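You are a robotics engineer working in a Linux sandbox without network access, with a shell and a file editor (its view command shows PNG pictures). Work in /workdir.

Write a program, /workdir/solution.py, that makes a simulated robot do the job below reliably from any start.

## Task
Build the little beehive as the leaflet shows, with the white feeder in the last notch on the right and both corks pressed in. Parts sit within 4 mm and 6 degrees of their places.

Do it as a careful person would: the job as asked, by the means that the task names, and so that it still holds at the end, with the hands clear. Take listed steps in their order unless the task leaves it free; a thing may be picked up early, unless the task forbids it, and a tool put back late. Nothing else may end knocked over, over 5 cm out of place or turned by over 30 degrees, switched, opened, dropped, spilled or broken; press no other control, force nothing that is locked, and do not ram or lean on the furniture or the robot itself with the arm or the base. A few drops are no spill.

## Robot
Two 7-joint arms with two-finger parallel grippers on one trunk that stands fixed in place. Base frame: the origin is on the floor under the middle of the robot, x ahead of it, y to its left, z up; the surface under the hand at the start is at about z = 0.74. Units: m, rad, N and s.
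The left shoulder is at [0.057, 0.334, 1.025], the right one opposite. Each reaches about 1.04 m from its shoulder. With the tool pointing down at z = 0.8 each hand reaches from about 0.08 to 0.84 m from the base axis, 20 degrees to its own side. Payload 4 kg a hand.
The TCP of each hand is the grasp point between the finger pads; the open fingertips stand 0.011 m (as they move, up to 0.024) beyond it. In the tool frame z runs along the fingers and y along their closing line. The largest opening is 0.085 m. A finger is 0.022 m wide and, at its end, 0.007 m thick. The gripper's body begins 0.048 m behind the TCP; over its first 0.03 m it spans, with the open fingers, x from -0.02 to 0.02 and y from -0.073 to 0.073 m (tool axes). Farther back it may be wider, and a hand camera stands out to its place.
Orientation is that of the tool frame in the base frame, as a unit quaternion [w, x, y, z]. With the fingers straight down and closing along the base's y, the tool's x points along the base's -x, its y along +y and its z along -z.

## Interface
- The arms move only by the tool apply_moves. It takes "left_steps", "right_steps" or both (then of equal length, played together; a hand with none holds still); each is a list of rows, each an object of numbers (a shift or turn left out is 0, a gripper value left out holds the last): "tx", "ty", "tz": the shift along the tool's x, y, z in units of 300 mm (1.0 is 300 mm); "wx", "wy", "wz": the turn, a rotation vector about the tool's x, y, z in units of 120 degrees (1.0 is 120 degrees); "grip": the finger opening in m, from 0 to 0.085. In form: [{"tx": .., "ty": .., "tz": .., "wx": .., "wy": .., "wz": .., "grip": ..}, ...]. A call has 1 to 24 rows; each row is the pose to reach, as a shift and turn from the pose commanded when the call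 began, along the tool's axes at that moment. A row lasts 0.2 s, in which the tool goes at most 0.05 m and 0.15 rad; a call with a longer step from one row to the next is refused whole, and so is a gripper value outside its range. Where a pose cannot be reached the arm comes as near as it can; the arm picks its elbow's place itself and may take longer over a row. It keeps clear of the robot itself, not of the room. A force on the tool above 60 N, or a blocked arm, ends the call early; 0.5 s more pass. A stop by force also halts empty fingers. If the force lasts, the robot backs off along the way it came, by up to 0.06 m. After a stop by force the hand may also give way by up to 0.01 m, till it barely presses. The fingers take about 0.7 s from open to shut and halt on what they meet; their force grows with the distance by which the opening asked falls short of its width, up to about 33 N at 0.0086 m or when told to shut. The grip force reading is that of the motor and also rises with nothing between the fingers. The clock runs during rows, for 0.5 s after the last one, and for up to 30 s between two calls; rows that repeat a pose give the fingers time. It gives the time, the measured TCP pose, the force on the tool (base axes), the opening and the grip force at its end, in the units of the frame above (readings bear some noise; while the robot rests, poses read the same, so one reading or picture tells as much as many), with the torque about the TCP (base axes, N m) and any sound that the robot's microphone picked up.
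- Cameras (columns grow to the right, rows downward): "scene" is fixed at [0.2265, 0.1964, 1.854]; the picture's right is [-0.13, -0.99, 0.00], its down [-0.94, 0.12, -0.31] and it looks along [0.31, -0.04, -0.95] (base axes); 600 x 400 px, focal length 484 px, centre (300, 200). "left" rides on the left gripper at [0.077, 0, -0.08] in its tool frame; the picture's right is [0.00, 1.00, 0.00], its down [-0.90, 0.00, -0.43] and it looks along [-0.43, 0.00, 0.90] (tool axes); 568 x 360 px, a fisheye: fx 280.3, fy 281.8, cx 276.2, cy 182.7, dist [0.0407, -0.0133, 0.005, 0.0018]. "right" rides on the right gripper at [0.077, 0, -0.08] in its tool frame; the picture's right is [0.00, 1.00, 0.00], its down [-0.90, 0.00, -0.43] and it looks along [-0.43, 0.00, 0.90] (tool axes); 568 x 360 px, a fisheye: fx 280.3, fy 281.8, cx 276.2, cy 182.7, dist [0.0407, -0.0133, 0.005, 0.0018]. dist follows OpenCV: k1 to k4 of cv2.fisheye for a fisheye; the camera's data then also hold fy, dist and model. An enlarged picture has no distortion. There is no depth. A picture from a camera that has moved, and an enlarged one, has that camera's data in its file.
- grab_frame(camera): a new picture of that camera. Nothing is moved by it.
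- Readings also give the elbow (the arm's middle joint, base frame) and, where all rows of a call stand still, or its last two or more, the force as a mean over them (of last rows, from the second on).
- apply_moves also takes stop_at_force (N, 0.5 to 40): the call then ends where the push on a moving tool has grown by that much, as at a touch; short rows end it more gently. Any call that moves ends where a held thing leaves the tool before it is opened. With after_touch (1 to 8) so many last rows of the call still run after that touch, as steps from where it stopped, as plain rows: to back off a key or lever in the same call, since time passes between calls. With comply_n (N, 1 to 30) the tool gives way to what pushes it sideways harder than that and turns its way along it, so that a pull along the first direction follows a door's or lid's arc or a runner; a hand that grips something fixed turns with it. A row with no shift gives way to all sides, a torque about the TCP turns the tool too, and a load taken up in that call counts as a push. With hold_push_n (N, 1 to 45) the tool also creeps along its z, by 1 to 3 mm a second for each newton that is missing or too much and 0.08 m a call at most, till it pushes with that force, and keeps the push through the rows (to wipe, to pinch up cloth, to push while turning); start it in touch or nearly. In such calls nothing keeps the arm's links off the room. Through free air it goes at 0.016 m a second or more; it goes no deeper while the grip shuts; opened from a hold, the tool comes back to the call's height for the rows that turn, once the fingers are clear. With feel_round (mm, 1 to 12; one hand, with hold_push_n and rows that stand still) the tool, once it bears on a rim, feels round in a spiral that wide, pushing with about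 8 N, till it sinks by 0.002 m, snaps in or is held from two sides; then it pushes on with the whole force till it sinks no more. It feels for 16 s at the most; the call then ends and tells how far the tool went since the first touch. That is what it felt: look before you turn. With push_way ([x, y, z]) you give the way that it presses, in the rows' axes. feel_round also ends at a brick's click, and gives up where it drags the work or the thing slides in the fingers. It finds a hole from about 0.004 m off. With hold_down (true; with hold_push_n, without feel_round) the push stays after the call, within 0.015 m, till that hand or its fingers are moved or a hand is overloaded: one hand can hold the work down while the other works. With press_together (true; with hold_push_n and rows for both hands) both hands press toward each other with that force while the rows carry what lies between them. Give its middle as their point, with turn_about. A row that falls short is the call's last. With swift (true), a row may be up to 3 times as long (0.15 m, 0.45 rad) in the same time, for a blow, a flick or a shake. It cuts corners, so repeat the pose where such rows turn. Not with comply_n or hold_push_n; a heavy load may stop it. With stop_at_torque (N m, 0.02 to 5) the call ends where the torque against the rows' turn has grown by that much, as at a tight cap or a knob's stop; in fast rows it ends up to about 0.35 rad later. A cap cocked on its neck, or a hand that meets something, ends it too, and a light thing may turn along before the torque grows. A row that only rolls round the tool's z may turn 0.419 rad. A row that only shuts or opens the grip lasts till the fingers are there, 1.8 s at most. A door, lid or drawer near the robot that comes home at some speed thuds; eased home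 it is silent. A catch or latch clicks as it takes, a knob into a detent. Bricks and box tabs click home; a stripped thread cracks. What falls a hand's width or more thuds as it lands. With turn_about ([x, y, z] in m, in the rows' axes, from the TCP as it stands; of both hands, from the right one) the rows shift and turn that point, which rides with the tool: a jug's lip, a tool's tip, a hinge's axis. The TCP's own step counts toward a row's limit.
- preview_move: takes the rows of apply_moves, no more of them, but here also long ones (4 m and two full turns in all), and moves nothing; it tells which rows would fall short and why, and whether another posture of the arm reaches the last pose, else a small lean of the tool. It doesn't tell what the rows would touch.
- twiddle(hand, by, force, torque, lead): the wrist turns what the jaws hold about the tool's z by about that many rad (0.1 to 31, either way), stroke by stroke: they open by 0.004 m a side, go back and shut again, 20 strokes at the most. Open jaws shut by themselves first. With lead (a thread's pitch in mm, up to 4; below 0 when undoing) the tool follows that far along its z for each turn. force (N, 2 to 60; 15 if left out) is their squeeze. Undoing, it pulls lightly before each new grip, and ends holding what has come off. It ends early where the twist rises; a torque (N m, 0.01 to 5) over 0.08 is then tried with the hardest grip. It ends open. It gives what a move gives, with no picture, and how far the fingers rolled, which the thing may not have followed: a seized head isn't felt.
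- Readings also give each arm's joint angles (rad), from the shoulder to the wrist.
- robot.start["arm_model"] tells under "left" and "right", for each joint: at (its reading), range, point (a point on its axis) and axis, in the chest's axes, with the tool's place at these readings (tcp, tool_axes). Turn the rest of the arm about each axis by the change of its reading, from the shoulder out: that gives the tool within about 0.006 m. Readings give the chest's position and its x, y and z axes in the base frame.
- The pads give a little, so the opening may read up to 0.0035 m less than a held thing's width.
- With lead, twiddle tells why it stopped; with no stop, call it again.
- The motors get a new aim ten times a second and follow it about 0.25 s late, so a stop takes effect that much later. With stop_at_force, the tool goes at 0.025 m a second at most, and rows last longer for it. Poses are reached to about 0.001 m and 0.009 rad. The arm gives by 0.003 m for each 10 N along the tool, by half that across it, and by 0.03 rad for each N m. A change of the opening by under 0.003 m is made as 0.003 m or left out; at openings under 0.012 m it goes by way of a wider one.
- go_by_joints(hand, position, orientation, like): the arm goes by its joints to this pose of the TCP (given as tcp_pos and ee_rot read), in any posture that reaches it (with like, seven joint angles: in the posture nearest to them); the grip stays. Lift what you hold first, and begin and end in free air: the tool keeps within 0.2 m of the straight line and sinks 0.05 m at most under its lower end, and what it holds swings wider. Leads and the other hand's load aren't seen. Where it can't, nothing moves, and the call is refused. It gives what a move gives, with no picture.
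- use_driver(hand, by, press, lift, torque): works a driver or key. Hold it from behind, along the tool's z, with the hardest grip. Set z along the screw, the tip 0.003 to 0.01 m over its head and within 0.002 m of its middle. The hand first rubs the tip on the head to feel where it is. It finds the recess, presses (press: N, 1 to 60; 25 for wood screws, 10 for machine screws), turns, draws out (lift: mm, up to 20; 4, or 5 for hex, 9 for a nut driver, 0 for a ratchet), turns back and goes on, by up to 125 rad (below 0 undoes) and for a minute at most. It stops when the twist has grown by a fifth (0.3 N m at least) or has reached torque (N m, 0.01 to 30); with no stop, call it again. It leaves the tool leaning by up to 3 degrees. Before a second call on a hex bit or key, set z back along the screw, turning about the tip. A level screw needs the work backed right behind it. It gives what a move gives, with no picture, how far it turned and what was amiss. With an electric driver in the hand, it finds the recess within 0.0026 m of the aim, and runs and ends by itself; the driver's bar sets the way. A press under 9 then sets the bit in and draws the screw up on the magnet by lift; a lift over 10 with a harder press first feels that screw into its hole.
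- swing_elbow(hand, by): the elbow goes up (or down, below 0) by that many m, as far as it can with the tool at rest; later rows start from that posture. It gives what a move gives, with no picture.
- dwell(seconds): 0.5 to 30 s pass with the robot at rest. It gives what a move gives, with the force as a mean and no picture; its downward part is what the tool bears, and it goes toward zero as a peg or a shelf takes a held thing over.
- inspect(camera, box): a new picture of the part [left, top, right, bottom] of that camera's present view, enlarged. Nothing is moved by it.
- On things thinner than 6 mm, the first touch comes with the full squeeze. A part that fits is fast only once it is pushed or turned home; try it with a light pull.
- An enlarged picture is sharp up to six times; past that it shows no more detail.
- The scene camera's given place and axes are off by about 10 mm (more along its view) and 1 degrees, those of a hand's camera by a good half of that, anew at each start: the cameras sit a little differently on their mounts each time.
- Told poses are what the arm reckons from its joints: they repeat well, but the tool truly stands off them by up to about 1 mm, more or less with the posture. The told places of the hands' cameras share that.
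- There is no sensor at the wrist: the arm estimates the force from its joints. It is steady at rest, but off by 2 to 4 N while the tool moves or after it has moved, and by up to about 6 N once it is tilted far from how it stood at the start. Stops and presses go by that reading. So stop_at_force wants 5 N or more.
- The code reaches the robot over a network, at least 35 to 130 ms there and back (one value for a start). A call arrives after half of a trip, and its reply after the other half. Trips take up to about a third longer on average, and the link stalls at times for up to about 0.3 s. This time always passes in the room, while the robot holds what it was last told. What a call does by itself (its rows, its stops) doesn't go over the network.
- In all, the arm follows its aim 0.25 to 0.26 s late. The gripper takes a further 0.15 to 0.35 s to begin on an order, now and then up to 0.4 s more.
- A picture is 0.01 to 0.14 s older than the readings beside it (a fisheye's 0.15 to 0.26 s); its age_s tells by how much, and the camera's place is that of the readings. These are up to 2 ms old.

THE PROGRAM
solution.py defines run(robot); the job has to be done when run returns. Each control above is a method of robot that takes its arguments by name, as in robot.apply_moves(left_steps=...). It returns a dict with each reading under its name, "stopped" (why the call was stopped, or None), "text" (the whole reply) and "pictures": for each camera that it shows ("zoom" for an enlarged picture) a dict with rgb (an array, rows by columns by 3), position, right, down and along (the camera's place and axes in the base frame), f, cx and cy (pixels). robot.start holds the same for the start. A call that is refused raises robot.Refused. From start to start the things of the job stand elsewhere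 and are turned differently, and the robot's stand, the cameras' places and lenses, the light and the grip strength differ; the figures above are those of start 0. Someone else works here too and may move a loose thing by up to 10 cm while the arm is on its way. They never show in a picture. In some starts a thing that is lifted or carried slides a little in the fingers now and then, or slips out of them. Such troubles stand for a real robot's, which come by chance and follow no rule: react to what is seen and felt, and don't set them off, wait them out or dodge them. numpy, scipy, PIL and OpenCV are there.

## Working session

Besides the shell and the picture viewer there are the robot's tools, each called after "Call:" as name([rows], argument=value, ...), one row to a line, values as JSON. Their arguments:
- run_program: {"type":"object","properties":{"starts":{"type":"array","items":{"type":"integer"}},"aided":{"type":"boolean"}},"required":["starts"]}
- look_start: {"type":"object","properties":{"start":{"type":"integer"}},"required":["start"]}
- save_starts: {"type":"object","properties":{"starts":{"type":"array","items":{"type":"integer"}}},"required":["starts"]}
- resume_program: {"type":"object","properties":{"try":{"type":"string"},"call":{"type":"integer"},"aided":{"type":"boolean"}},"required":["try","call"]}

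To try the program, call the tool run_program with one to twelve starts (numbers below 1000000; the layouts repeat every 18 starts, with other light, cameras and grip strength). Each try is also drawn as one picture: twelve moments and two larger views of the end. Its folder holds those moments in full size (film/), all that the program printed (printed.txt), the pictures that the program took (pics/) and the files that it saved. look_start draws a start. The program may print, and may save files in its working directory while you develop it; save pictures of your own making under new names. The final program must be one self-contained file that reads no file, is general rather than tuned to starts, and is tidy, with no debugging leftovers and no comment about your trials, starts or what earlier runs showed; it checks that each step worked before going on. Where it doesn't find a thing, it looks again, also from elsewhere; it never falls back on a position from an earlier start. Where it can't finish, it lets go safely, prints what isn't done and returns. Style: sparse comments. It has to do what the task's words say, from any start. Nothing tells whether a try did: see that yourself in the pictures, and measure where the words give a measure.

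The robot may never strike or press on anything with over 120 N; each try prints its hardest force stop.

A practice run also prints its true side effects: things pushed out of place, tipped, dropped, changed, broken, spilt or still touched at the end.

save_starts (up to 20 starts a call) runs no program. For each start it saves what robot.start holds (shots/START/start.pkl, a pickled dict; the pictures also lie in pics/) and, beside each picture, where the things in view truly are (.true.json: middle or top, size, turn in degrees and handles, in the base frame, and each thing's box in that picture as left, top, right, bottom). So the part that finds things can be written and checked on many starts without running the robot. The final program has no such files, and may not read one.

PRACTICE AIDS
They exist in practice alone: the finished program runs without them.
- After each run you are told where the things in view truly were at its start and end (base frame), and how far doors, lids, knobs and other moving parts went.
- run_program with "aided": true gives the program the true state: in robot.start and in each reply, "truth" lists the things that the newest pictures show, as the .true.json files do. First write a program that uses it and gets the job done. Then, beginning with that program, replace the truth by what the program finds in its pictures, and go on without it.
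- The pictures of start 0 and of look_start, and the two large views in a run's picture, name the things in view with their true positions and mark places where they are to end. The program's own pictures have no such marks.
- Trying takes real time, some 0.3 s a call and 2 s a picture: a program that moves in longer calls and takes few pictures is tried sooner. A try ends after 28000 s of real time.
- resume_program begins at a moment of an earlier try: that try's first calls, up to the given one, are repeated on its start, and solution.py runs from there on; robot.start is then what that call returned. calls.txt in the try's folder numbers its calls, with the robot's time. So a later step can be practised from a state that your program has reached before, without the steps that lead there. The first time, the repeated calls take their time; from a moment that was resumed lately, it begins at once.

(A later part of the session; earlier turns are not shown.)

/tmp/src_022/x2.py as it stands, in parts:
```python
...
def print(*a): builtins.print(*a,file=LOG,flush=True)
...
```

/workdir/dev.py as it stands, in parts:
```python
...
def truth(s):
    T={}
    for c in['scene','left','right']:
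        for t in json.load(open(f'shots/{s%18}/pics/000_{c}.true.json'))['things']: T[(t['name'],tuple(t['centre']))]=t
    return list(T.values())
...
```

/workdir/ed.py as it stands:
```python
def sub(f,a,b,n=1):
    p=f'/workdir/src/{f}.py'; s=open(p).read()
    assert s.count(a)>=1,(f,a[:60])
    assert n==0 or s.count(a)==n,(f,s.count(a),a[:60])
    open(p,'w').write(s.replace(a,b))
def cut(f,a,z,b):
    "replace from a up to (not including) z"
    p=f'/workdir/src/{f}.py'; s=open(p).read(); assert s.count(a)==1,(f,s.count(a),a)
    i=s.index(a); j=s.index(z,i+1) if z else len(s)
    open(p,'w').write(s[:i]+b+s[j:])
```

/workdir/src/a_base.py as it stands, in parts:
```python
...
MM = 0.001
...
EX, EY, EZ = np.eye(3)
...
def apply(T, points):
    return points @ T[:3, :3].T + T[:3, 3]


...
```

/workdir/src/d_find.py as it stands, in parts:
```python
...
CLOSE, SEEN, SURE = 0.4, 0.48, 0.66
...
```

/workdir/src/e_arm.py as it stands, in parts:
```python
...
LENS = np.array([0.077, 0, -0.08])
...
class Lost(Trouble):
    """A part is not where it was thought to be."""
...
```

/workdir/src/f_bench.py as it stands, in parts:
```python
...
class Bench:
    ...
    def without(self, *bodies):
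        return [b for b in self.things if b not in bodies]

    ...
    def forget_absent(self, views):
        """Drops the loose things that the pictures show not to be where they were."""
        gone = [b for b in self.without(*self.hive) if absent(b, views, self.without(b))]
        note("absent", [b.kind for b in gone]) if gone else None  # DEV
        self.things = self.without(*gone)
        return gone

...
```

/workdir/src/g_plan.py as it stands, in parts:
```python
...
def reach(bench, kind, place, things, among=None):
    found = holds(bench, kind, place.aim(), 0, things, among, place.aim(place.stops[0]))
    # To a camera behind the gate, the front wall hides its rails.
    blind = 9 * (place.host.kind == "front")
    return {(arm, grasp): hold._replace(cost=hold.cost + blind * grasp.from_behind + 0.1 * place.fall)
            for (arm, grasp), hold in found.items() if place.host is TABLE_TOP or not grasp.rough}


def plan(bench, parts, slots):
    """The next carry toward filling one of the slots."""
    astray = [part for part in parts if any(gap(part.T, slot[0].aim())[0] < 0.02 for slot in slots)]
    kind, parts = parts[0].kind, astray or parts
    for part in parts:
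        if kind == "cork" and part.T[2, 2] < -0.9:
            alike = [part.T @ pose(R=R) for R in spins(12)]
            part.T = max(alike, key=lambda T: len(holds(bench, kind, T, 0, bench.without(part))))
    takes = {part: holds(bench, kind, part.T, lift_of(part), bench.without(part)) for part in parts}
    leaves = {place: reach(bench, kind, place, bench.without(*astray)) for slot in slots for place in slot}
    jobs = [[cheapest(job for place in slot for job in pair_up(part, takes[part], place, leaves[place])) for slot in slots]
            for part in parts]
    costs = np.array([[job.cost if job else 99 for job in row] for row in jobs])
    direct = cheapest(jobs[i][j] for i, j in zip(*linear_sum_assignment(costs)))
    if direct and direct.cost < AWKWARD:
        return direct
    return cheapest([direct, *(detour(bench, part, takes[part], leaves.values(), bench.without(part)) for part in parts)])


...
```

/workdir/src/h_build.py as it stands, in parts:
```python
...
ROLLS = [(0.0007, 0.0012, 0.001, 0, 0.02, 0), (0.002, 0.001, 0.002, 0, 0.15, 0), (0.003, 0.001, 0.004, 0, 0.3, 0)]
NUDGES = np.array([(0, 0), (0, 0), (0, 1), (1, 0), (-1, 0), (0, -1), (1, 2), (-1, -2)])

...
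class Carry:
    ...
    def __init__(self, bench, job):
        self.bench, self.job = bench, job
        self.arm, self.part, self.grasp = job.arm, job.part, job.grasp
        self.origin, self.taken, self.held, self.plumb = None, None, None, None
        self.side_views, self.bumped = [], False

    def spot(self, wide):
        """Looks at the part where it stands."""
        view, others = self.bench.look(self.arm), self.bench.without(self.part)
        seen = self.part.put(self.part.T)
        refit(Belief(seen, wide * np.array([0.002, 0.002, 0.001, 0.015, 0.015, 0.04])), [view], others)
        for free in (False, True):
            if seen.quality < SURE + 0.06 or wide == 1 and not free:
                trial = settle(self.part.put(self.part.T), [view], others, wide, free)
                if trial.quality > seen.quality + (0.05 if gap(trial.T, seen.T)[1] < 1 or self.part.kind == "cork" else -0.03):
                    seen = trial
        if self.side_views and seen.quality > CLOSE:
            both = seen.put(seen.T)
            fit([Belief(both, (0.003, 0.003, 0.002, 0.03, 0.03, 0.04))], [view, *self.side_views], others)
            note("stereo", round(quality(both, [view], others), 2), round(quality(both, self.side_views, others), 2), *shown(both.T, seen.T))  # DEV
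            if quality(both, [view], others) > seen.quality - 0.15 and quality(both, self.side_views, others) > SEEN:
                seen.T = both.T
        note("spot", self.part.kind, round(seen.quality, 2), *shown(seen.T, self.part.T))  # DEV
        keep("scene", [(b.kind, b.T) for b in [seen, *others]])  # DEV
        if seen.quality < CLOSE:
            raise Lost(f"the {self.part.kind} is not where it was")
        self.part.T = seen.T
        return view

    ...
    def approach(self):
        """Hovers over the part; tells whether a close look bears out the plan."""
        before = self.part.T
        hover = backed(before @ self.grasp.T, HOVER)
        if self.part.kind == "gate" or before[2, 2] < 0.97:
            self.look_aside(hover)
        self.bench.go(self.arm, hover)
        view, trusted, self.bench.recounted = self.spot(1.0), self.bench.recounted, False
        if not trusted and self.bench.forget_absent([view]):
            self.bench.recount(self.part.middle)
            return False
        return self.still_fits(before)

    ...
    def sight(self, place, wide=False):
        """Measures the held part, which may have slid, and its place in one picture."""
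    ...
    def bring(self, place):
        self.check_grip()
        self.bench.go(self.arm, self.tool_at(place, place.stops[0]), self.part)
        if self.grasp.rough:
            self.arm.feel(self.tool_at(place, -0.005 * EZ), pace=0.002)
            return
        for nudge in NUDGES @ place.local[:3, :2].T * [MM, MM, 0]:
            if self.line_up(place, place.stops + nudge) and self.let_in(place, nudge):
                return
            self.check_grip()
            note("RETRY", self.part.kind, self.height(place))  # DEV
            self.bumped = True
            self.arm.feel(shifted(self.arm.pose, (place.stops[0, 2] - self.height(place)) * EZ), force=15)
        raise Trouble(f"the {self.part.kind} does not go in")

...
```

```bash
cd /workdir && cp -r src /tmp/src_024 && python3 - <<'E'
from ed import *
sub('g_plan','''    leaves = {place: reach(bench, kind, place, bench.without(*astray)) for slot in slots for place in slot}
''','''    staying = bench.without(*(parts if len(parts) == 1 else astray))
    leaves = {place: reach(bench, kind, place, staying) for slot in slots for place in slot}
''')
sub('h_build','''        self.side_views, self.bumped = [], False
''','''        self.side_views, self.bumped = [], False
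        self.trusted, bench.recounted = bench.recounted, False
        self.expected = 0.6 if job.part.kind == "cork" else 0.87
''')
sub('h_build','''        if seen.quality < CLOSE:
            raise Lost(f"the {self.part.kind} is not where it was")
        self.part.T = seen.T
''','''        # A part that was moved along its length still matches in part.
        if seen.quality < (CLOSE if self.trusted else max(CLOSE, self.expected - 0.15)):
            raise Lost(f"the {self.part.kind} is not where it was")
        self.part.T, self.expected = seen.T, seen.quality
''')
sub('h_build','''        view, trusted, self.bench.recounted = self.spot(1.0), self.bench.recounted, False
        if not trusted and self.bench.forget_absent([view]):
''','''        view = self.spot(1.0)
        if not self.trusted and self.bench.forget_absent([view]):
''')
E
awk '/^JOB gate.*strip/{f=1} /^JOB gate.*front/{f=0} f' runs/024_start230/log.txt | cut -c1-150 | grep -v -E 'move stop|move \[' | head -60
```

```text
JOB gate [0.659 0.57  0.743] to strip left 5.9 0.045 [23. 50.]
   #354 600s/1060 l jgo [681.9 509.3 933.5] F [-0.9  1.3 -0.4] o 0.0852 q [-0.09  1.    0.02  0.68  0.37  1.56 -0.34]
   #356 pic 119
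   #358 607s/1068 l jgo [680.1 511.8 923.3] F [-0.8  0.3 -0.7] o 0.0852 q [-0.1   1.    0.01  0.7   0.39  1.54 -1.86]
   #360 pic 120
stereo 0.9 0.84 [-0.1 -0.1  0.6] [-0.2  0.8 -0. ]
spot gate 0.91 [-0.9  1.1  0.4] [-0.7  0.6  0.2]
   #361 610s/1071 l grip 0.069 [680.3 512.2 855.1] F [-0.8 -0.5 -0.8] o 0.0691
   #363 pic 121
stereo 0.91 0.83 [-0.1  0.   0.6] [-0.   0.2  0.2]
spot gate 0.94 [ 0.1 -0.1  0. ] [-0.2  0.   0. ]
   #367 620s/1081 l grip 0.000 [668.2 547.5 773.4] F [ 0.   0.8 -0.4] o 0.0449
   #370 629s/1093 l jgo [ 573.5  309.7 1087.4] F [-0.7  1.6 -0.1] o 0.0449 q [-0.41  0.61 -0.    1.23 -0.8   1.66 -1.14]
   #372 pic 122
   host 0.93 [-0.2 -0.5  0.2] [ 0.  -0.   0.1]
   held 0.86 [-1.2 -1.4 -0.2] [-0.2  0.2 -0. ] off [-1.  -1.2 51.8] [-0.4  0.1 -0.3]
   #374 pic 123
   host 0.87 [-0.1  0.4 -0.2] [-0. -0.  0.]
   held 0.88 [0.9 1.2 0.4] [ 0.  -0.2  0. ] off [ 1.  -0.1 31.6] [-0.1 -0.5  0.3]
   #376 pic 124
   host 0.87 [-0.   0.2  0.2] [-0.  0. -0.]
   held 0.88 [-0.5 -1.   0.1] [-0.3  0.  -0. ] off [-0.5 -0.8 24.7] [-0.   0.3  0.2]
   #378 pic 125
   host 0.9 [0.2 0.  0. ] [-0. -0.  0.]
   held 0.83 [ 0.4 -0.3 -0.1] [-0.  -0.1 -0. ] off [-0.   0.4 24.7] [-0.1  0.2  0.2]
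RETRY gate 0.02206715304690232
   #381 pic 126
SLID gate [-0.7 -0.4  0.5] [ 0.  -0.4 -0.1]
   host 0.93 [ 0.1 -0.5 -0.2] [0.1 0.  0. ]
   held 0.86 [-0.   0.1  0. ] [0.1 0.1 0. ] off [-0.3  0.3 52.1] [-0.   0.1 -0.3]
   #383 pic 127
   host 0.87 [-0.   0.2  0.3] [-0. -0.  0.]
   held 0.87 [-0.2 -0.   0. ] [-0.1 -0.   0. ] off [-0.3 -1.3 30.3] [-0.  -0.3  0.2]
   #385 pic 128
   host 0.86 [-0.3  0.3 -0. ] [-0.  0. -0.]
   held 0.87 [-0.1  0.  -0. ] [-0.  0. -0.] off [ 1.1 -0.8 24.5] [-0.  -0.3  0.2]
   #387 pic 129
   host 0.86 [ 0.2 -0.  -0.1] [-0. -0.  0.]
   held 0.87 [ 0.2 -0.1 -0.1] [ 0. -0.  0.] off [-0.3 -0.3 24.8] [ 0.2 -0.3  0.2]
RETRY gate 0.02197909969060896
   #390 pic 130
SLID gate [-0.1 -0.1 -0.1] [-0.   0.2 -0. ]
   host 0.93 [-0.  -0.1 -0.2] [ 0.1  0.  -0. ]
   held 0.85 [0.  0.4 0.2] [0.3 0.  0. ] off [-0.5  0.5 52.2] [0.1 0.2 0.2]
   #392 pic 131
   host 0.88 [0.3 0.2 0.5] [-0. -0. -0.]
   held 0.86 [ 0.5 -0.2  0.3] [-0.3 -0.2  0. ] off [-0.6  0.7 30.5] [-0.2  0.1  0.2]
   #394 pic 132
   host 0.89 [-0.2  0.2 -0.1] [-0. -0. -0.]
   held 0.87 [-0.5 -0.2 -0.1] [-0.   0.1 -0. ] off [-0.4  0.7 25. ] [-0.1  0.1 -0.3]
   #396 pic 133
   host 0.9 [-0.   0.1  0. ] [-0.  0.  0.]
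   held 0.88 [-0.   0.1 -0.2] [0.1 0.  0. ] off [-0.4  0.7 25.1] [ 0.   0.1 -0.3]
   #398 pic 134
   host 0.91 [-0.  0.  0.] [-0. -0. -0.]
   held 0.87 [ 0.  0. -0.] [-0. -0.  0.] off [-0.4  0.7 25.1] [ 0.   0.1 -0.3]
   #400 pic 135
   host 0.9 [-0.2 -0.   0.3] [-0. -0. -0.]
   held 0.87 [-0.  -0.2  0.3] [-0.2 -0.  -0. ] off [ 0.1  0.7 25.1] [ 0.2 -0.3  0.2]
RETRY gate 0.022093943444680186
```

```bash
cd /workdir && cat ov.py zm.py zz.py; cat src/e_arm.py
```

```text
# ov.py RUN pic ids... : overlays
exec(open('dev.py').read())
r=Run(sys.argv[1]); ims=[]
for a in sys.argv[2:]:
    i=int(a.rstrip('r')); v=r.view(i); sc=[k for k in r.K if k[1]=='scene' and k[0]<=i] or [k for k in r.K if k[1]=='scene'][:1]
    im=v.rgb.copy() if a[-1]=='r' else drawb(v,[Body(k,T) for k,T in sc[-1][2]]); cv2.putText(im,a,(5,25),0,0.8,(255,255,0),2); ims.append(im)
sheet(ims)
# zm.py RUN kind pics... : zoomed overlays on the body of that kind nearest to the tool
exec(open('dev.py').read())
r=Run(sys.argv[1]); ims=[]
for a in sys.argv[3:]:
    i=int(a.rstrip('r')); v=r.view(i); sc=[k for k in r.K if k[1]=='scene' and k[0]<=i]
    B=[Body(k,T) for k,T in sc[-1][2]]; b=min((x for x in B if x.kind==sys.argv[2]),key=lambda x:norm(x.middle-v.tool[:3,3]))
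    im=zoom(v,b if a[-1]!='r' else Body('x',pose(b.middle),Shape(block(OTHER,.1,.1,.1))),int(os.environ.get('S',190)),[x for x in B if x is not b]); cv2.putText(im,a,(5,25),0,0.8,(255,255,0),2); ims.append(im)
sheet(ims)
# zz.py kind RUN:pic ...
exec(open('dev.py').read())
ims=[]; R={}
for arg in sys.argv[2:]:
    n,a=arg.split(':'); r=R[n]=R.get(n) or Run(n)
    i=int(a.rstrip('rf')); v=r.view(i); sc=[k for k in r.K if k[1]=='scene' and k[0]<=i]
    B=[Body(k,T) for k,T in sc[-1][2]]
    if a[-1]=='f': im=v.rgb.copy()
    else:
        b=min((x for x in B if x.kind==sys.argv[1]),key=lambda x:norm(x.middle-v.tool[:3,3]))
        im=zoom(v,b if a[-1]!='r' else Body('x',pose(b.middle),Shape(block(OTHER,.1,.1,.1))),int(os.environ.get('S',190)),[x for x in B if x is not b])
    cv2.putText(im,arg,(5,25),0,0.8,(255,255,0),2); ims.append(im)
sheet(ims)
im=cv2.imread('v/m.png'); cv2.imwrite('v/m.png',cv2.resize(im,None,fx=.75,fy=.75,interpolation=cv2.INTER_AREA))
# ---------------------------------------------------------------- the arms

ZOOM = [101, 75, 451, 275]
LENS = np.array([0.077, 0, -0.08])
TOUCH = 7.0
BYWAYS = ((0, 0, 0), (0, -0.3, 0.15), (0.35, -0.1, 0), (0, 0, -0.35), (0, -0.5, 0.2), (-0.35, -0.1, 0), (0.6, -0.2, -0.2))


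class Trouble(Exception):
    """A step did not work as planned."""


class Blocked(Trouble):
    """The arm has no way to a pose."""


class Lost(Trouble):
    """A part is not where it was thought to be."""


class Slipped(Lost):
    """A part has left the fingers."""


def clearance(points, slack, bodies, far=0.06):
    """The least distance from the points, each less its slack, to the bodies."""
    middle = points.mean(0)
    spread = np.linalg.norm(points - middle, axis=1).max() + slack.max()
    for body in bodies:
        if norm(body.middle - middle) < spread + body.shape.radius + far:
            local = apply(inv(body.T), points)
            near = (np.abs(local - body.shape.middle) < body.shape.half + max(far, 0) + slack[:, None]).all(1)
            if near.any():
                far = min(far, (body.shape.distance(local[near]) - slack[near]).min())
    return far


def room(body, bodies, far=0.06):
    return clearance(apply(body.T, body.shape.skin), body.shape.slack, bodies, far)


def backed(T, far):
    return shifted(T, -far * T[:3, 2])


def between(A, B, share):
    return pose(A[:3, 3] + share * (B[:3, 3] - A[:3, 3]), A[:3, :3] @ rot(share * rotvec(inv(A) @ B)))


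def limb(a, b):
    return Body("arm", along_line(a, b), Shape(block(OTHER, 52, 52, (-50, norm(b - a) / MM + 50)), pitch=0))


class Arm:
    def __init__(self, robot, readings, name):
        self.robot, self.readings, self.name = robot, readings, name
        self.side, self.camera = 1 if name == "left" else -1, Camera()
        model = readings["arm_model"][name]
        chest = pose(readings["chest position"], np.array(readings["chest axes"]).T)
        self.limits, self.zero = np.array(model["range"]), np.array(model["at"])
        self.points = apply(chest, np.array(model["point"]))
        self.axes = unit(np.array(model["axis"]) @ chest[:3, :3].T)
        self.tool = chest @ pose(model["tcp"], rot(rotvec(np.array(model["tool_axes"]).T)))
        self.upright, points, axes = self.forward(np.zeros(7))
        self.signs = np.sign(axes.sum(1))
        self.shoulder = np.r_[points[0, :2], points[1, 2]]
        self.offset = self.upright[1, 3] - self.shoulder[1]
        self.lengths = np.diff([points[1, 2], points[3, 2], points[5, 2], self.upright[2, 3]])
        self.column = limb(self.shoulder - 0.3 * EZ, self.shoulder)
        self.commanded, self.heard = self.pose, ""

    @property
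    def pose(self):
        w, *xyz = self.readings[f"{self.name}_ee_rot"]
        return pose(self.readings[f"{self.name}_tcp_pos"], Rotation.from_quat([*xyz, w]).as_matrix())

    @property
    def joints(self):
        return np.array(self.readings[f"{self.name}_joint angles"])

    @property
    def opening(self):
        return self.readings[f"{self.name}_opening"]

    @property
    def force(self):
        return np.array(self.readings[f"{self.name}_contact_force"])

    def forward(self, q):
        T, points, axes = np.eye(4), [], []
        for point, axis, angle in zip(self.points, self.axes, q - self.zero):
            points.append(apply(T, point))
            axes.append(T[:3, :3] @ axis)
            R = rot(axis * angle)
            T = T @ pose(point - R @ point, R)
        return T @ self.tool, np.array(points), np.array(axes)

    def solve(self, T, joints=7):
        """The joint angles for a tool pose with the elbow up, or None if one of the first so many is out of range."""
        upper, fore, hand = self.lengths
        x, y, z = T[:3, 3] - hand * T[:3, 2] - self.shoulder
        out = np.sqrt(max(x * x + y * y - self.offset ** 2, 0))
        bend = np.arccos(np.clip((out * out + z * z - upper ** 2 - fore ** 2) / (2 * upper * fore), -1, 1))
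        if out < 0.1 or not 0.3 < bend < self.limits[3, 1] - 0.06:
            return None
        heading = np.arctan2(y, x) - np.arctan2(self.offset, out)
        lean = np.arctan2(out, z) - np.arctan2(fore * np.sin(bend), upper + fore * np.cos(bend))
        M = rot(-EY * (lean + bend)) @ rot(-EZ * heading) @ T[:3, :3] @ self.upright[:3, :3].T
        sign = -1 if M[0, 2] < -0.7 * abs(M[1, 2]) else 1
        q = self.signs * [heading, lean, 0, bend, np.arctan2(sign * M[1, 2], sign * M[0, 2]),
                          sign * np.arccos(np.clip(M[2, 2], -1, 1)), np.arctan2(sign * M[2, 1], -sign * M[2, 0])]
        return q if ((q > self.limits[:, 0] + 0.06) & (q < self.limits[:, 1] - 0.06))[:joints].all() else None

    def facing(self, point, tilt):
        """The tool's axes with the fingers down, leaning away from the shoulder toward a point."""
        return rot(EZ * np.arctan2(*(point - self.shoulder)[1::-1])) @ rot(EX * PI) @ rot(EY * tilt)

    def bodies(self, q):
        T, points, _ = self.forward(q)
        return [limb(points[1], points[3]), limb(points[3], points[5]), hand_at(T, 0.085)]

    @property
    def rest(self):
        return np.array([1.25 * self.side * self.signs[0], 0, 0, 1.7, 0, 1.44, np.clip(self.joints[6], -1.6, 1.6)])

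    def call(self, control, goal=None, **arguments):
        reply = getattr(self.robot, control)(**arguments)
        self.readings.update(reply)
        self.heard = str(reply.get("heard", ""))
        trace(self, control, arguments, reply)  # DEV
        if goal is not None:
            # The measured pose scatters round the commanded one, from which the next rows count.
            reached = not reply["stopped"] and not apart(goal, self.pose, 0.002 + 0.0005 * max(norm(self.force), 2), 0.03)
            self.commanded = between(goal, self.pose, 0.3 * (norm(self.force) < 6) if reached else 1)
        if "left the tool" in (reply.get("stopped") or ""):
            raise Slipped("a part slipped out")
        return reply

    def move(self, *poses, pace=0.045, **options):
        """Goes straight from pose to pose; tells whether nothing stopped it."""
        way = [self.commanded]
        for T in poses:
            start, (far, angle) = way[-1], gap(way[-1], T)
            if far > 0.6:
                raise Trouble("too far for a straight move")
            count = int(max(far / pace, angle / 0.13)) + 1
            way += [between(start, T, (k + 1) / count) for k in range(count)]
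        for leg in (way[k:k + 24] for k in range(1, len(way), 24)):
            rows = [dict(zip(("tx", "ty", "tz", "wx", "wy", "wz"), np.r_[D[:3, 3] / 0.3, rotvec(D) * 1.5 / PI].tolist()))
                    for D in inv(self.commanded) @ leg]
            if self.call("apply_moves", leg[-1], **{f"{self.name}_steps": rows}, **options)["stopped"]:
                return False
        return True

    def feel(self, *poses, pace=0.005, force=TOUCH):
        return self.move(*poses, pace=pace, stop_at_force=force)

    def grip(self, opening):
        self.call("apply_moves", **{f"{self.name}_steps": [{"grip": float(np.clip(opening, 0, 0.085))}]})

    def swing(self, goal):
        start = self.joints
        legs = int(np.max(np.abs(goal - start) / [1.0, 1.2, 1.2, 1.5, 1.3, 1.3, 7])) + 1
        for k in range(legs):
            way = [start + (goal - start) * (k + share) / legs for share in np.linspace(0.1, 1, 10)]
            T = self.forward(way[-1])[0]
            *xyz, w = Rotation.from_matrix(T[:3, :3]).as_quat().tolist()
            try:
                free = not self.call("go_by_joints", T, hand=self.name, position=T[:3, 3].tolist(),
                                     orientation=[w, *xyz], like=way[-1].tolist())["stopped"]
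            except self.robot.Refused:
                note("REFUSED", way[-1])  # DEV
                free = self.move(*(self.forward(q)[0] for q in way))
            if not free:
                raise Trouble("the arm was stopped on its way")

    def travel(self, goal, obstacles, load=None):
        """Goes up, over and down to a pose; load is the held body, posed in the tool's frame."""
        carried = [b for b in (hand_at(np.eye(4), self.opening), load) if b]

        def free(T):
            return min(room(b.put(T @ b.T), obstacles) for b in carried)

        def height(T):
            return max(0.025, min(b.put(T @ b.T).bottom for b in carried) - TABLE - 0.11)

        def exits(T, q, joints):
            inward, least = unit((self.shoulder - T[:3, 3]) * [1, 1, 0]), min(free(T) - 0.004, 0.015)
            found, low = [(0, T, q)], self.solve(T, 0)
            for rise in (0.035, 0.07, 0.11, 0.16, 0.22):
                for pull, lean in ((0, 0), (0.03, 0), (0, 0.12), (0.06, 0), (0, 0.25), (0.1, 0), (0.06, 0.25), (0.15, 0)):
                    up = nudged(T, np.r_[rise * EZ + pull * inward, lean * np.cross(EZ, inward)], T[:3, 3])
                    high = self.solve(up, joints)
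                    if high is not None and all(free(between(T, up, s)) > least for s in (0.2, 0.4, 0.7, 1)):
                        step = high[:4] - (q if low is None else low)[:4]
                        near = q + np.r_[step, 0, -(step[1] + step[3] + lean) * np.cos(q[4]), 0]
                        found.append((rise + pull + 0.3 * lean, up, high if joints == 7 else near))
                        break
            return found

        def swept(way, bar):
            least = 1
            for a, b in zip(way, way[1:]):
                for q in np.linspace(a, b, int(np.abs((b - a) * [20, 20, 10, 12, 8, 10, 4]).max()) + 2):
                    T = self.forward(q)[0]
                    least = min(least, height(T), free(T), q[3] - 0.2)
                    if least <= bar:
                        return least
            return least
        start, end, best = self.pose, self.solve(goal), (0.012, None, None)
        if end is None:
            raise Blocked("out of reach")
        far, angle = gap(start, goal)
        if far < 0.15 and angle < 0.5 and np.abs(end - self.joints).max() < 1:
            if all(free(between(start, goal, s)) > 0.015 for s in np.linspace(0.1, 0.9, 7)):
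                best = (1, start, [])
        routes = [] if best[0] == 1 else itertools.product(exits(start, self.joints, 4), exits(goal, end, 7))
        routes = sorted(routes, key=lambda route: route[0][0] + route[1][0])
        for (heading, lean, bend), ((_, up, a), (_, _, b)) in itertools.product(BYWAYS, routes):
            aside = np.array([heading * self.side * self.signs[0], lean, 0, bend, 0, 0, 0])
            if best[0] > (0.025 if aside.any() else 0.05):
                break
            way = [a + share * (b - a) + aside for share in (0.15, 0.85) if aside.any()] + [b]
            best = max(best, (swept([a, *way], best[0]), up, way), key=lambda option: option[0])
        _, up, way = best
        if way is None:
            raise Blocked("no free way for the arm")
        if gap(start, up)[0] > MM and not self.move(up):
            raise Trouble("the arm was stopped on its way")
        for q in way:
            self.swing(q)
        if apart(self.pose, goal, 0.003, 0.02) and not self.move(goal):
            raise Trouble("the arm was stopped on its way")

    def look(self, blinds=()):
        time.sleep(0.3)
        picture = self.call("inspect", camera=self.name, box=ZOOM)["pictures"]["zoom"]
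        return View(picture, self.camera, [hand_at(self.pose, self.opening, False), *blinds])
```

```bash
cd /workdir && awk '/^JOB gate.*strip/{f=1} /^JOB frame/{f=0} f' runs/024_start230/log.txt | cut -c1-150 | grep -v -E 'move \[' | sed -n '/pic 146/,/pic 154/p'; S=150 timeout 100 python3 zm.py 024_start230 gate 125 125r 147 149
```

```text
   #425 pic 146
   host 0.89 [-0.   0.1  0.1] [-0. -0. -0.]
   held 0.88 [ 0.1 -0.1  0. ] [-0.1 -0.  -0. ] off [ 0.  -1.8 24.3] [-0.   0.   0.1]
   #426 684s/1202 l move stop_at_f=7.0 [574.2 310.  839.4] F [-0.9  1.5 -0.7] o 0.0449
   #427 pic 147
   host 0.89 [-0.1 -0.  -0.1] [ 0. -0.  0.]
   held 0.88 [-0.2  0.  -0.2] [ 0.1  0.  -0. ] off [ 0.1 -1.6 24.5] [ 0.  -0.   0.2]
   #428 686s/1206 l move stop_at_f=7.0 [574.8 310.2 828.8] F [-0.7  0.4  0.7] o 0.0449
   #429 pic 148
   host 0.9 [ 0.  -0.   0.1] [-0.  0.  0.]
   held 0.81 [0.  0.1 0.1] [ 0. -0. -0.] off [ 0.6 -1.4 13.9] [-0.  0.  0.]
   #430 688s/1209 l move stop_at_f=7.0 [574.1 311.3 819.7] F [0.7 1.  0.5] o 0.0449
   #431 pic 149
   host 0.87 [ 0.2  0.6 -0.1] [0. 0. 0.]
   held 0.86 [-0.2  0.3 -0.1] [ 0.1  0.  -0. ] off [-0.4 -0.7  4.8] [ 0.  0. -0.]
   #432 690s/1213 l move stop_at_f=7.0 [573.9 311.1 811.9] F [-1.1  1.   0.2] o 0.0449
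   down -3.025636878002169
   #433 pic 150
   host 0.88 [0.  0.4 0.1] [-0.  0.  0.]
   held 0.83 [0.3 0.  0.1] [-0. -0.  0.] off [-0.3 -1.1 -3. ] [ 0.1 -0.   0.1]
   #434 692s/1217 l grip 0.069 [573.8 311.1 811.9] F [-1.1  1.   0.3] o 0.0696
   #435 694s/1219 l move stop_at_f=10 [572.9 334.2 831.7] F [-0.9  1.9 -0.2] o 0.0696
   #437 696s/1221 l grip 0.085 [569.5 379.6 869.9] F [-0.5  2.4  0.2] o 0.0852
JOB gate [0.575 0.291 0.782] to front left 2.7 0.0178 [10. 10.]
   #439 702s/1227 l jgo [576.7 262.  991.5] F [-0.9  1.5 -0.3] o 0.0852 q [ 0.22  0.58 -0.01  1.25  0.18  1.37 -0.26]
   #441 pic 151
   #443 709s/1235 l jgo [576.2 263.5 946.7] F [-0.1  0.6  0.5] o 0.0852 q [ 0.2   0.62 -0.04  1.34  0.2   1.25  1.21]
   #445 pic 152
stereo 0.85 0.72 [-0.3  3.5 -2.8] [ 1.2  0.  -0.1]
spot gate 0.79 [-0.1  0.4 -3.9] [ 1.5 -0.4 -0.4]
   #446 712s/1240 l grip 0.042 [576.  263.7 912. ] F [-0.1  1.6 -0.3] o 0.042
   #447 715s/1243 l move stop_at_f=7.0 [575.1 270.  857.5] F [-0.1  0.5  0.5] o 0.042
   #448 pic 153
stereo 0.8 0.73 [ 0.1 -0.8  0.7] [-0.  -0.1 -0.1]
spot gate 0.79 [ 0.2 -0.2  0.9] [-0.2  0.1  0.1]
   #449 716s/1246 l move stop_at_f=7.0 [575.  271.3 853.1] F [ 0.   0.8 -0.4] o 0.042
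   #450 718s/1248 l move stop_at_f=7.0 [575.  275.3 831.5] F [-0.9  0.5 -0.3] o 0.042
   #451 720s/1249 l move stop_at_f=7.0 [574.7 278.1 819.6] F [-0.6  0.3  0.5] o 0.042
   #452 722s/1251 l grip 0.000 [575.1 277.7 819.7] F [-0.2  1.9  0.1] o 0.018
   #453 724s/1255 l move stop_at_f=12 [575.  277.3 873.6] F [-0.7  0.5 -0.6] o 0.018
   #455 730s/1261 l jgo [ 576.     8.4 1012.6] F [0.1 0.4 0.4] o 0.018 q [0.65 0.89 0.   0.6  0.19 1.76 0.66]
   #457 pic 154
```

View /workdir/v/m.png

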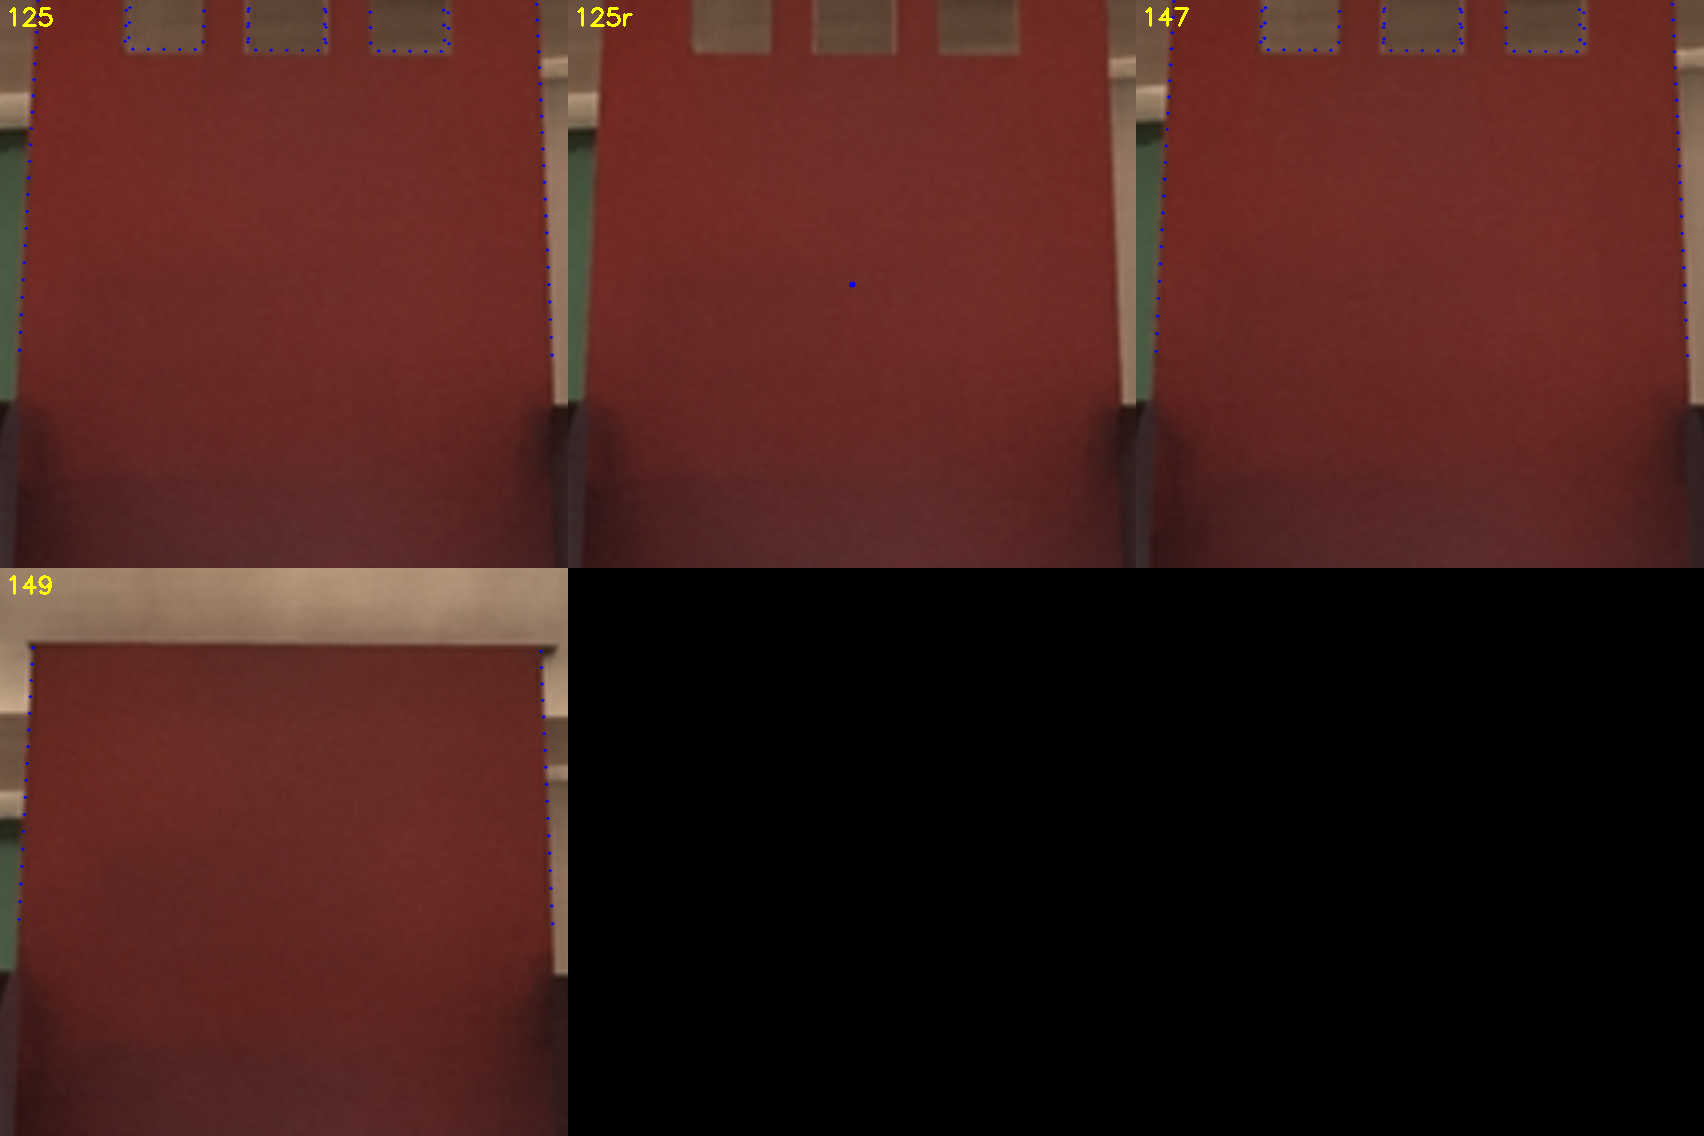

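```bash
cd /workdir && cat > t63.py <<'E'
import glob,re,numpy as np,collections
rows=[]
for f in sorted(glob.glob('runs/01[89]_*/log.txt')+glob.glob('runs/02[0-9]_*/log.txt')+glob.glob('runs/03[0-9]_*/log.txt')):
    job=None
    for l in open(f):
        if l.startswith('JOB'): job=dict(run=f.split('/')[1],kind=l.split()[1],to=l.split(' to ')[1].strip(),re=[],pic=pic+1,tr='',off=None,down=[]); rows.append(job)
        elif ' pic ' in l: pic=int(l.split()[-1])
        elif job and l.startswith('RETRY'): job['re'].append(round(float(l.split()[2])*1000))
        elif job and l.startswith('   held'): job['off']=l.split('off')[1].strip()
        elif job and l.startswith('TROUBLE'): job['tr']=l[8:50].strip()
c=collections.Counter((j['kind'],j['to'].split()[0]) for j in rows); print(c)
for j in rows:
    if j['re'] or (j['kind']=='gate' and j['to'].startswith('strip')): print(j['run'],j['kind'],j['pic'],j['to'],j['re'],j['off'],j['tr'])
E
timeout 100 python3 -u t63.py
```

```text
Counter({('frame', 'floor'): 182, ('post', 'floor'): 167, ('side', 'floor'): 77, ('cork', 'roof'): 66, ('roof', 'floor'): 58, ('gate', 'front'): 47, ('screen', 'floor'): 41, ('front', 'floor'): 37, ('feeder', 'floor'): 36, ('back', 'floor'): 35, ('gate', 'rack'): 23, ('gate', 'table'): 19, ('gate', 'strip'): 14, ('post', 'table'): 9, ('post', 'strip'): 6, ('cork', 'table'): 5})
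018_start0 frame 138 floor left 2.2 0.011800000000000001 [15. 15.] [5] [-0.4  0.2  3.4] [-0.1  0.3  0. ] 
018_start13 gate 119 strip left 7.2 0.045 [15. 60.] [] [-0.4  0.1 -2.7] [0.3 0.  0.1] 
018_start13 gate 127 front left 3.6 0.0178 [5. 5.] [31, 31] [-2.4  0.8 -3.6] [ 0.1  0.5 -0.1] 
018_start16 gate 136 strip left 9.0 0.045 [33. 40.] [] [ 0.5  0.  -3.2] [-0.1 -0.2 -0.1] 
018_start16 frame 262 floor left 4.1 0.011800000000000001 [15. 15.] [122, 122, 123, 109, 98, 68, 68, 67] [-8.5  5.3 68.4] [-2.8 -7.1  1.8] the frame does not go in
018_start6 gate 122 strip left 5.3 0.045 [24. 50.] [13, 13, 13, 13, 13, 13, 13, 13, 8] [0.5 0.  0.1] [-0.1 -0.2 -0.1] the gate does not go in
018_start6 gate 189 strip left 5.4 0.045 [24. 50.] [22] [-0.3 -0.7 -2.9] [ 0.1 -0.3  0.1] 
022_start14 gate 114 strip left 5.9 0.045 [34. 40.] [] [-0.2 -0.9 -2.8] [-0.2  0.1 -0.2] 
022_start16 gate 131 strip left 8.4 0.045 [23. 50.] [24, 23] [ 0.1  0.2 -3.3] [-0.  -0.1 -0.1] 
022_start8 side 73 floor left 1.8 0.012 [0. 0.] [17, 10, 10, 110, 110, 109, 109, 109] [-0.3  0.3  2.1] [ 0.3 -0.1  0.2] the side does not go in
023_start19 gate 22 strip left 5.1 0.045 [34. 40.] [] None dropped
023_start21 gate 133 front right 2.8 0.0178 [36. 10.] [29] [ 1.1  0.2 -1.4] [ 0.2 -0.4 -0.4] 
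023_start22 roof 247 floor right 1.8 0.016 [11. 30.] [4, 4, 11, 10, 11, 11, 11, 7] [ 0.3 -0.3  0.6] [ 0.3  0.  -0.4] the roof does not go in
023_start22 roof 327 floor right 1.7 0.016 [11. 30.] [7, 6, 6, 6, 4, 6, 9, 10] [ 0.6 -0.5  0.5] [-0.  -0.1  0.1] the roof does not go in
023_start22 roof 415 floor right 2.5 0.016 [11. 30.] [7, 5, 5, 5, 9, 10, 9, 9] [ 0.3 -0.4  0.2] [ 0.1 -0.1  0.1] the roof does not go in
023_start22 roof 490 floor right 2.5 0.016 [11. 30.] [6, 10, 10, 4, 10, 7] [ 1.4  2.  -0.5] [-0.2  0.9 -0.1] 
023_start24 post 364 floor left 10.7 0.03 [40. 50.] [14] [ 0.6  0.1 -0.9] [-0.  -0.1 -0.2] 
023_start24 gate 424 strip left 5.3 0.045 [24. 50.] [] [ 0.5 -0.9 -2.8] [-1.1 -0.2 -0.2] 
023_start27 cork 313 roof left 2.2 0.03 [15. 15.] [6, 6] [-1.4 -0.3 -1.1] [ 0.2  0.1 -0.2] GIVEUP cork a cork was not found
023_start29 gate 166 strip left 6.3 0.045 [64. 10.] [] [ 0.3 -1.7 -1.3] [-0.2 -0.1 -0. ] 
023_start31 gate 119 strip left 7.3 0.045 [14. 60.] [] [ 0.4 -0.2 -2.8] [0.2 0.1 0.2] 
024_start217 gate 22 strip left 5.1 0.045 [33. 40.] [] [ 0.1  0.2 -2.2] [ 0.  -0.1  0.2] 
024_start217 cork 232 roof left 2.2 0.03 [15. 15.] [8] [-0.3 -0.5  2. ] [ 0.  -0.1  0.3] 
024_start222 gate 130 strip left 5.4 0.045 [24. 50.] [] [ 0.2 -0.9 -3.8] [-0.1 -0.   0.1] 
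024_start224 roof 203 floor right 1.2 0.016 [0. 0.] [16, 16] [-1.1  0.  18.3] [0.2 0.1 0. ] the roof slipped out
024_start225 gate 22 strip left 7.5 0.045 [33. 40.] [] [-0.3  0.3 -2.7] [ 0.5  0.3 -0.2] 
024_start227 roof 201 floor right 1.2 0.016 [0. 0.] [17] [ 0.2  0.3 -0.6] [ 0.1  0.1 -0.3] 
024_start230 gate 119 strip left 5.9 0.045 [23. 50.] [22, 22, 22, 22, 22] [-0.3 -1.1 -3. ] [ 0.1 -0.   0.1] 
```

```bash
cd /workdir && grep -n "NUDGES\|self.trusted\|staying" src/*.py | cut -c1-170; python3 - <<'E'
from ed import *
sub('h_build','NUDGES = np.array([(0, 0), (0, 0), (0, 1), (1, 0), (-1, 0), (0, -1), (1, 2), (-1, -2)])','NUDGES = np.array([(0, 0), (0, 0), (1.2, 0), (-1.2, 0), (0, 1), (0, -1), (2.2, 0.5), (-2.2, -0.5)])')
sub('h_build','''        for nudge in NUDGES @ place.local[:3, :2].T * [MM, MM, 0]:
''','''        # A miss is likeliest along the line of sight.
        x, y, _ = np.abs(apply(inv(place.host.T) @ self.arm.pose, LENS) - place.local[:3, 3])
        for nudge in MM * NUDGES @ ([EX, EY] if x > y else [EY, EX]):
''')
E
cat > t64.py <<'E'
from dev import *
for s in range(18):
    print(s,[(np.round(t['centre'],4).tolist(),t.get('size')) for t in truth(s) if 'gate' in t['name']])
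E
timeout 100 python3 -u t64.py
sed -n '/pic 62$/,/pic 73$/p' runs/024_start224/log.txt | cut -c1-150 | grep -v -E 'move \[|host|pic' | tail -32
```

```text
src/g_plan.py:230:    staying = bench.without(*(parts if len(parts) == 1 else astray))
src/g_plan.py:231:    leaves = {place: reach(bench, kind, place, staying) for slot in slots for place in slot}
src/h_build.py:6:NUDGES = np.array([(0, 0), (0, 0), (0, 1), (1, 0), (-1, 0), (0, -1), (1, 2), (-1, -2)])
src/h_build.py:55:        self.trusted, bench.recounted = bench.recounted, False
src/h_build.py:77:        if seen.quality < (CLOSE if self.trusted else max(CLOSE, self.expected - 0.15)):
src/h_build.py:106:        if not self.trusted and self.bench.forget_absent([view]):
src/h_build.py:225:        for nudge in NUDGES @ place.local[:3, :2].T * [MM, MM, 0]:
0 [([0.656, -0.062, 0.749], [0.045, 0.018, 0.068])]
1 [([0.727, 0.162, 0.743], [0.045, 0.018, 0.068])]
2 [([0.73, 0.047, 0.743], [0.045, 0.018, 0.068])]
3 [([0.344, 0.25, 0.743], [0.045, 0.018, 0.068])]
4 [([0.413, 0.191, 0.743], [0.045, 0.018, 0.068])]
5 [([0.716, -0.002, 0.743], [0.045, 0.018, 0.068])]
6 [([0.536, 0.269, 0.743], [0.045, 0.018, 0.068])]
7 [([0.763, 0.465, 0.743], [0.045, 0.018, 0.068])]
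8 [([0.407, 0.415, 0.743], [0.045, 0.018, 0.068])]
9 [([0.669, 0.104, 0.743], [0.045, 0.018, 0.068])]
10 [([0.489, 0.2, 0.743], [0.045, 0.018, 0.068])]
11 [([0.759, 0.19, 0.743], [0.045, 0.018, 0.068])]
12 [([0.52, 0.182, 0.763], [0.045, 0.018, 0.068])]
13 [([0.643, 0.121, 0.743], [0.045, 0.018, 0.068])]
14 [([0.659, 0.571, 0.743], [0.045, 0.018, 0.068])]
15 [([0.797, 0.041, 0.743], [0.045, 0.018, 0.068])]
16 [([0.704, 0.5, 0.743], [0.045, 0.018, 0.068])]
17 [([0.532, 0.107, 0.743], [0.045, 0.018, 0.068])]
   #201 375s/738 l grip 0.054 [696.4 442.7 951.8] F [-0.9  0.3 -2.2] o 0.054
   #202 378s/740 l move stop_at_f=7.0 [696.7 442.3 900.8] F [-0.3  1.2 -0.6] o 0.054
spot post 0.89 [ 0.5  0.5 -0. ] [-0.1 -0.  -0.1]
   #204 379s/744 l move stop_at_f=7.0 [697.4 443.7 895.1] F [ 0.4 -0.3  0.3] o 0.054
   #205 380s/745 l move stop_at_f=7.0 [696.8 443.8 873.5] F [-0.5  2.6 -0.6] o 0.054
   #206 382s/747 l move stop_at_f=7.0 [696.6 443.2 860.9] F [-0.3  1.2 -0.7] o 0.054
   #207 384s/749 l grip 0.000 [696.5 443.1 860.8] F [-1.1  1.   0.1] o 0.03
   #208 386s/752 l move stop_at_f=12 [696.9 443.  895.5] F [-0.7 -0.6  0.1] o 0.03
   #210 396s/765 l jgo [ 641.3   96.7 1027.6] F [ 0.8  0.5 -2. ] o 0.03 q [ 0.39  0.85  0.03  0.61 -0.02  1.68 -0.37]
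   held 0.9 [0.3 0.8 0. ] [ 0.  -0.1  0.1] off [ 1.4  0.4 45.1] [ 0.1 -0.   0. ]
   #213 400s/770 l move stop_at_f=7.0 [639.6  96.2 895.9] F [0.1 0.7 0.2] o 0.03
   held 0.88 [ 0.2 -0.4  0.5] [-0.1 -0.1 -0. ] off [-0.3 -0.2 22.4] [ 0.1 -0.   0. ]
   #215 401s/774 l move stop_at_f=7.0 [640.3  97.2 890.6] F [-0.9  1.3 -0.3] o 0.03
   held 0.87 [-0.1  0.2 -0.4] [ 0.  0. -0.] off [ 0.3  0.7 16.7] [ 0.1  0.  -0. ]
   #217 402s/777 l move stop_at_f=7.0 [640.3  97.2 890.8] F [-0.9  1.1 -0.2] o 0.03
   held 0.87 [ 0. -0. -0.] [-0.  0. -0.] off [ 0.4  0.7 16.9] [ 0.1  0.  -0. ]
   #219 403s/780 l move stop_at_f=7.0 [640.3  97.2 890.7] F [-0.8  1.2 -0.2] o 0.03
   held 0.87 [0.  0.  0.1] [ 0. -0. -0.] off [ 0.4  0.7 17. ] [ 0.1  0.  -0. ]
   #221 404s/783 l move stop_at_f=7.0 [640.   95.9 890.5] F [-1.4  1.6 -0.4] o 0.03
   held 0.85 [ 0.1  0.3 -0. ] [-0. -0.  0.] off [ 0.1 -0.4 16.8] [0.1 0.  0. ]
   #223 409s/791 l move stop_at_f=7.0 [639.9  96.2 873. ] F [-0.2 -1.2  1.6] o 0.03 STOP stopped in row 16 (left hand): the force on the tool changed
   down -0.6775922761619313
   held 0.75 [ 0.1 -0.3  0.1] [ 0. -0. -0.] off [ 0.4 -0.2 -0.5] [ 0.  -0.1 -0.1]
   #225 410s/795 l grip 0.054 [640.   96.2 873. ] F [-0.2 -1.2  1.7] o 0.054
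   #226 412s/796 l move stop_at_f=10 [640.7  96.3 903.7] F [-0.4  1.9 -0.2] o 0.054
   #228 415s/798 l grip 0.085 [640.1  96.5 962.5] F [ 0.   0.8 -1.4] o 0.0848
SITS post 6.1 0.71 414.6 [ 3.   5.3 -0.7] [ 2.5 -1.4 -1. ]
JOB post [0.639 0.1   0.818] to floor left 1.1 0.03 [3. 0.]
   #230 422s/805 l jgo [636.   95.  963.3] F [ 0.2  1.6 -1.9] o 0.0848 q [ 0.41  0.82  0.    0.87  0.04  1.44 -1.97]
spot post 0.79 [-2.2 -5.3 -0.9] [-2.3  1.2  1. ]
   #232 424s/810 l grip 0.054 [636.2  95.4 963.3] F [ 0.3  1.5 -1.7] o 0.054
   #233 427s/812 l move stop_at_f=7.0 [638.2  98.5 911.9] F [ 0.4  1.8 -0.5] o 0.054
```

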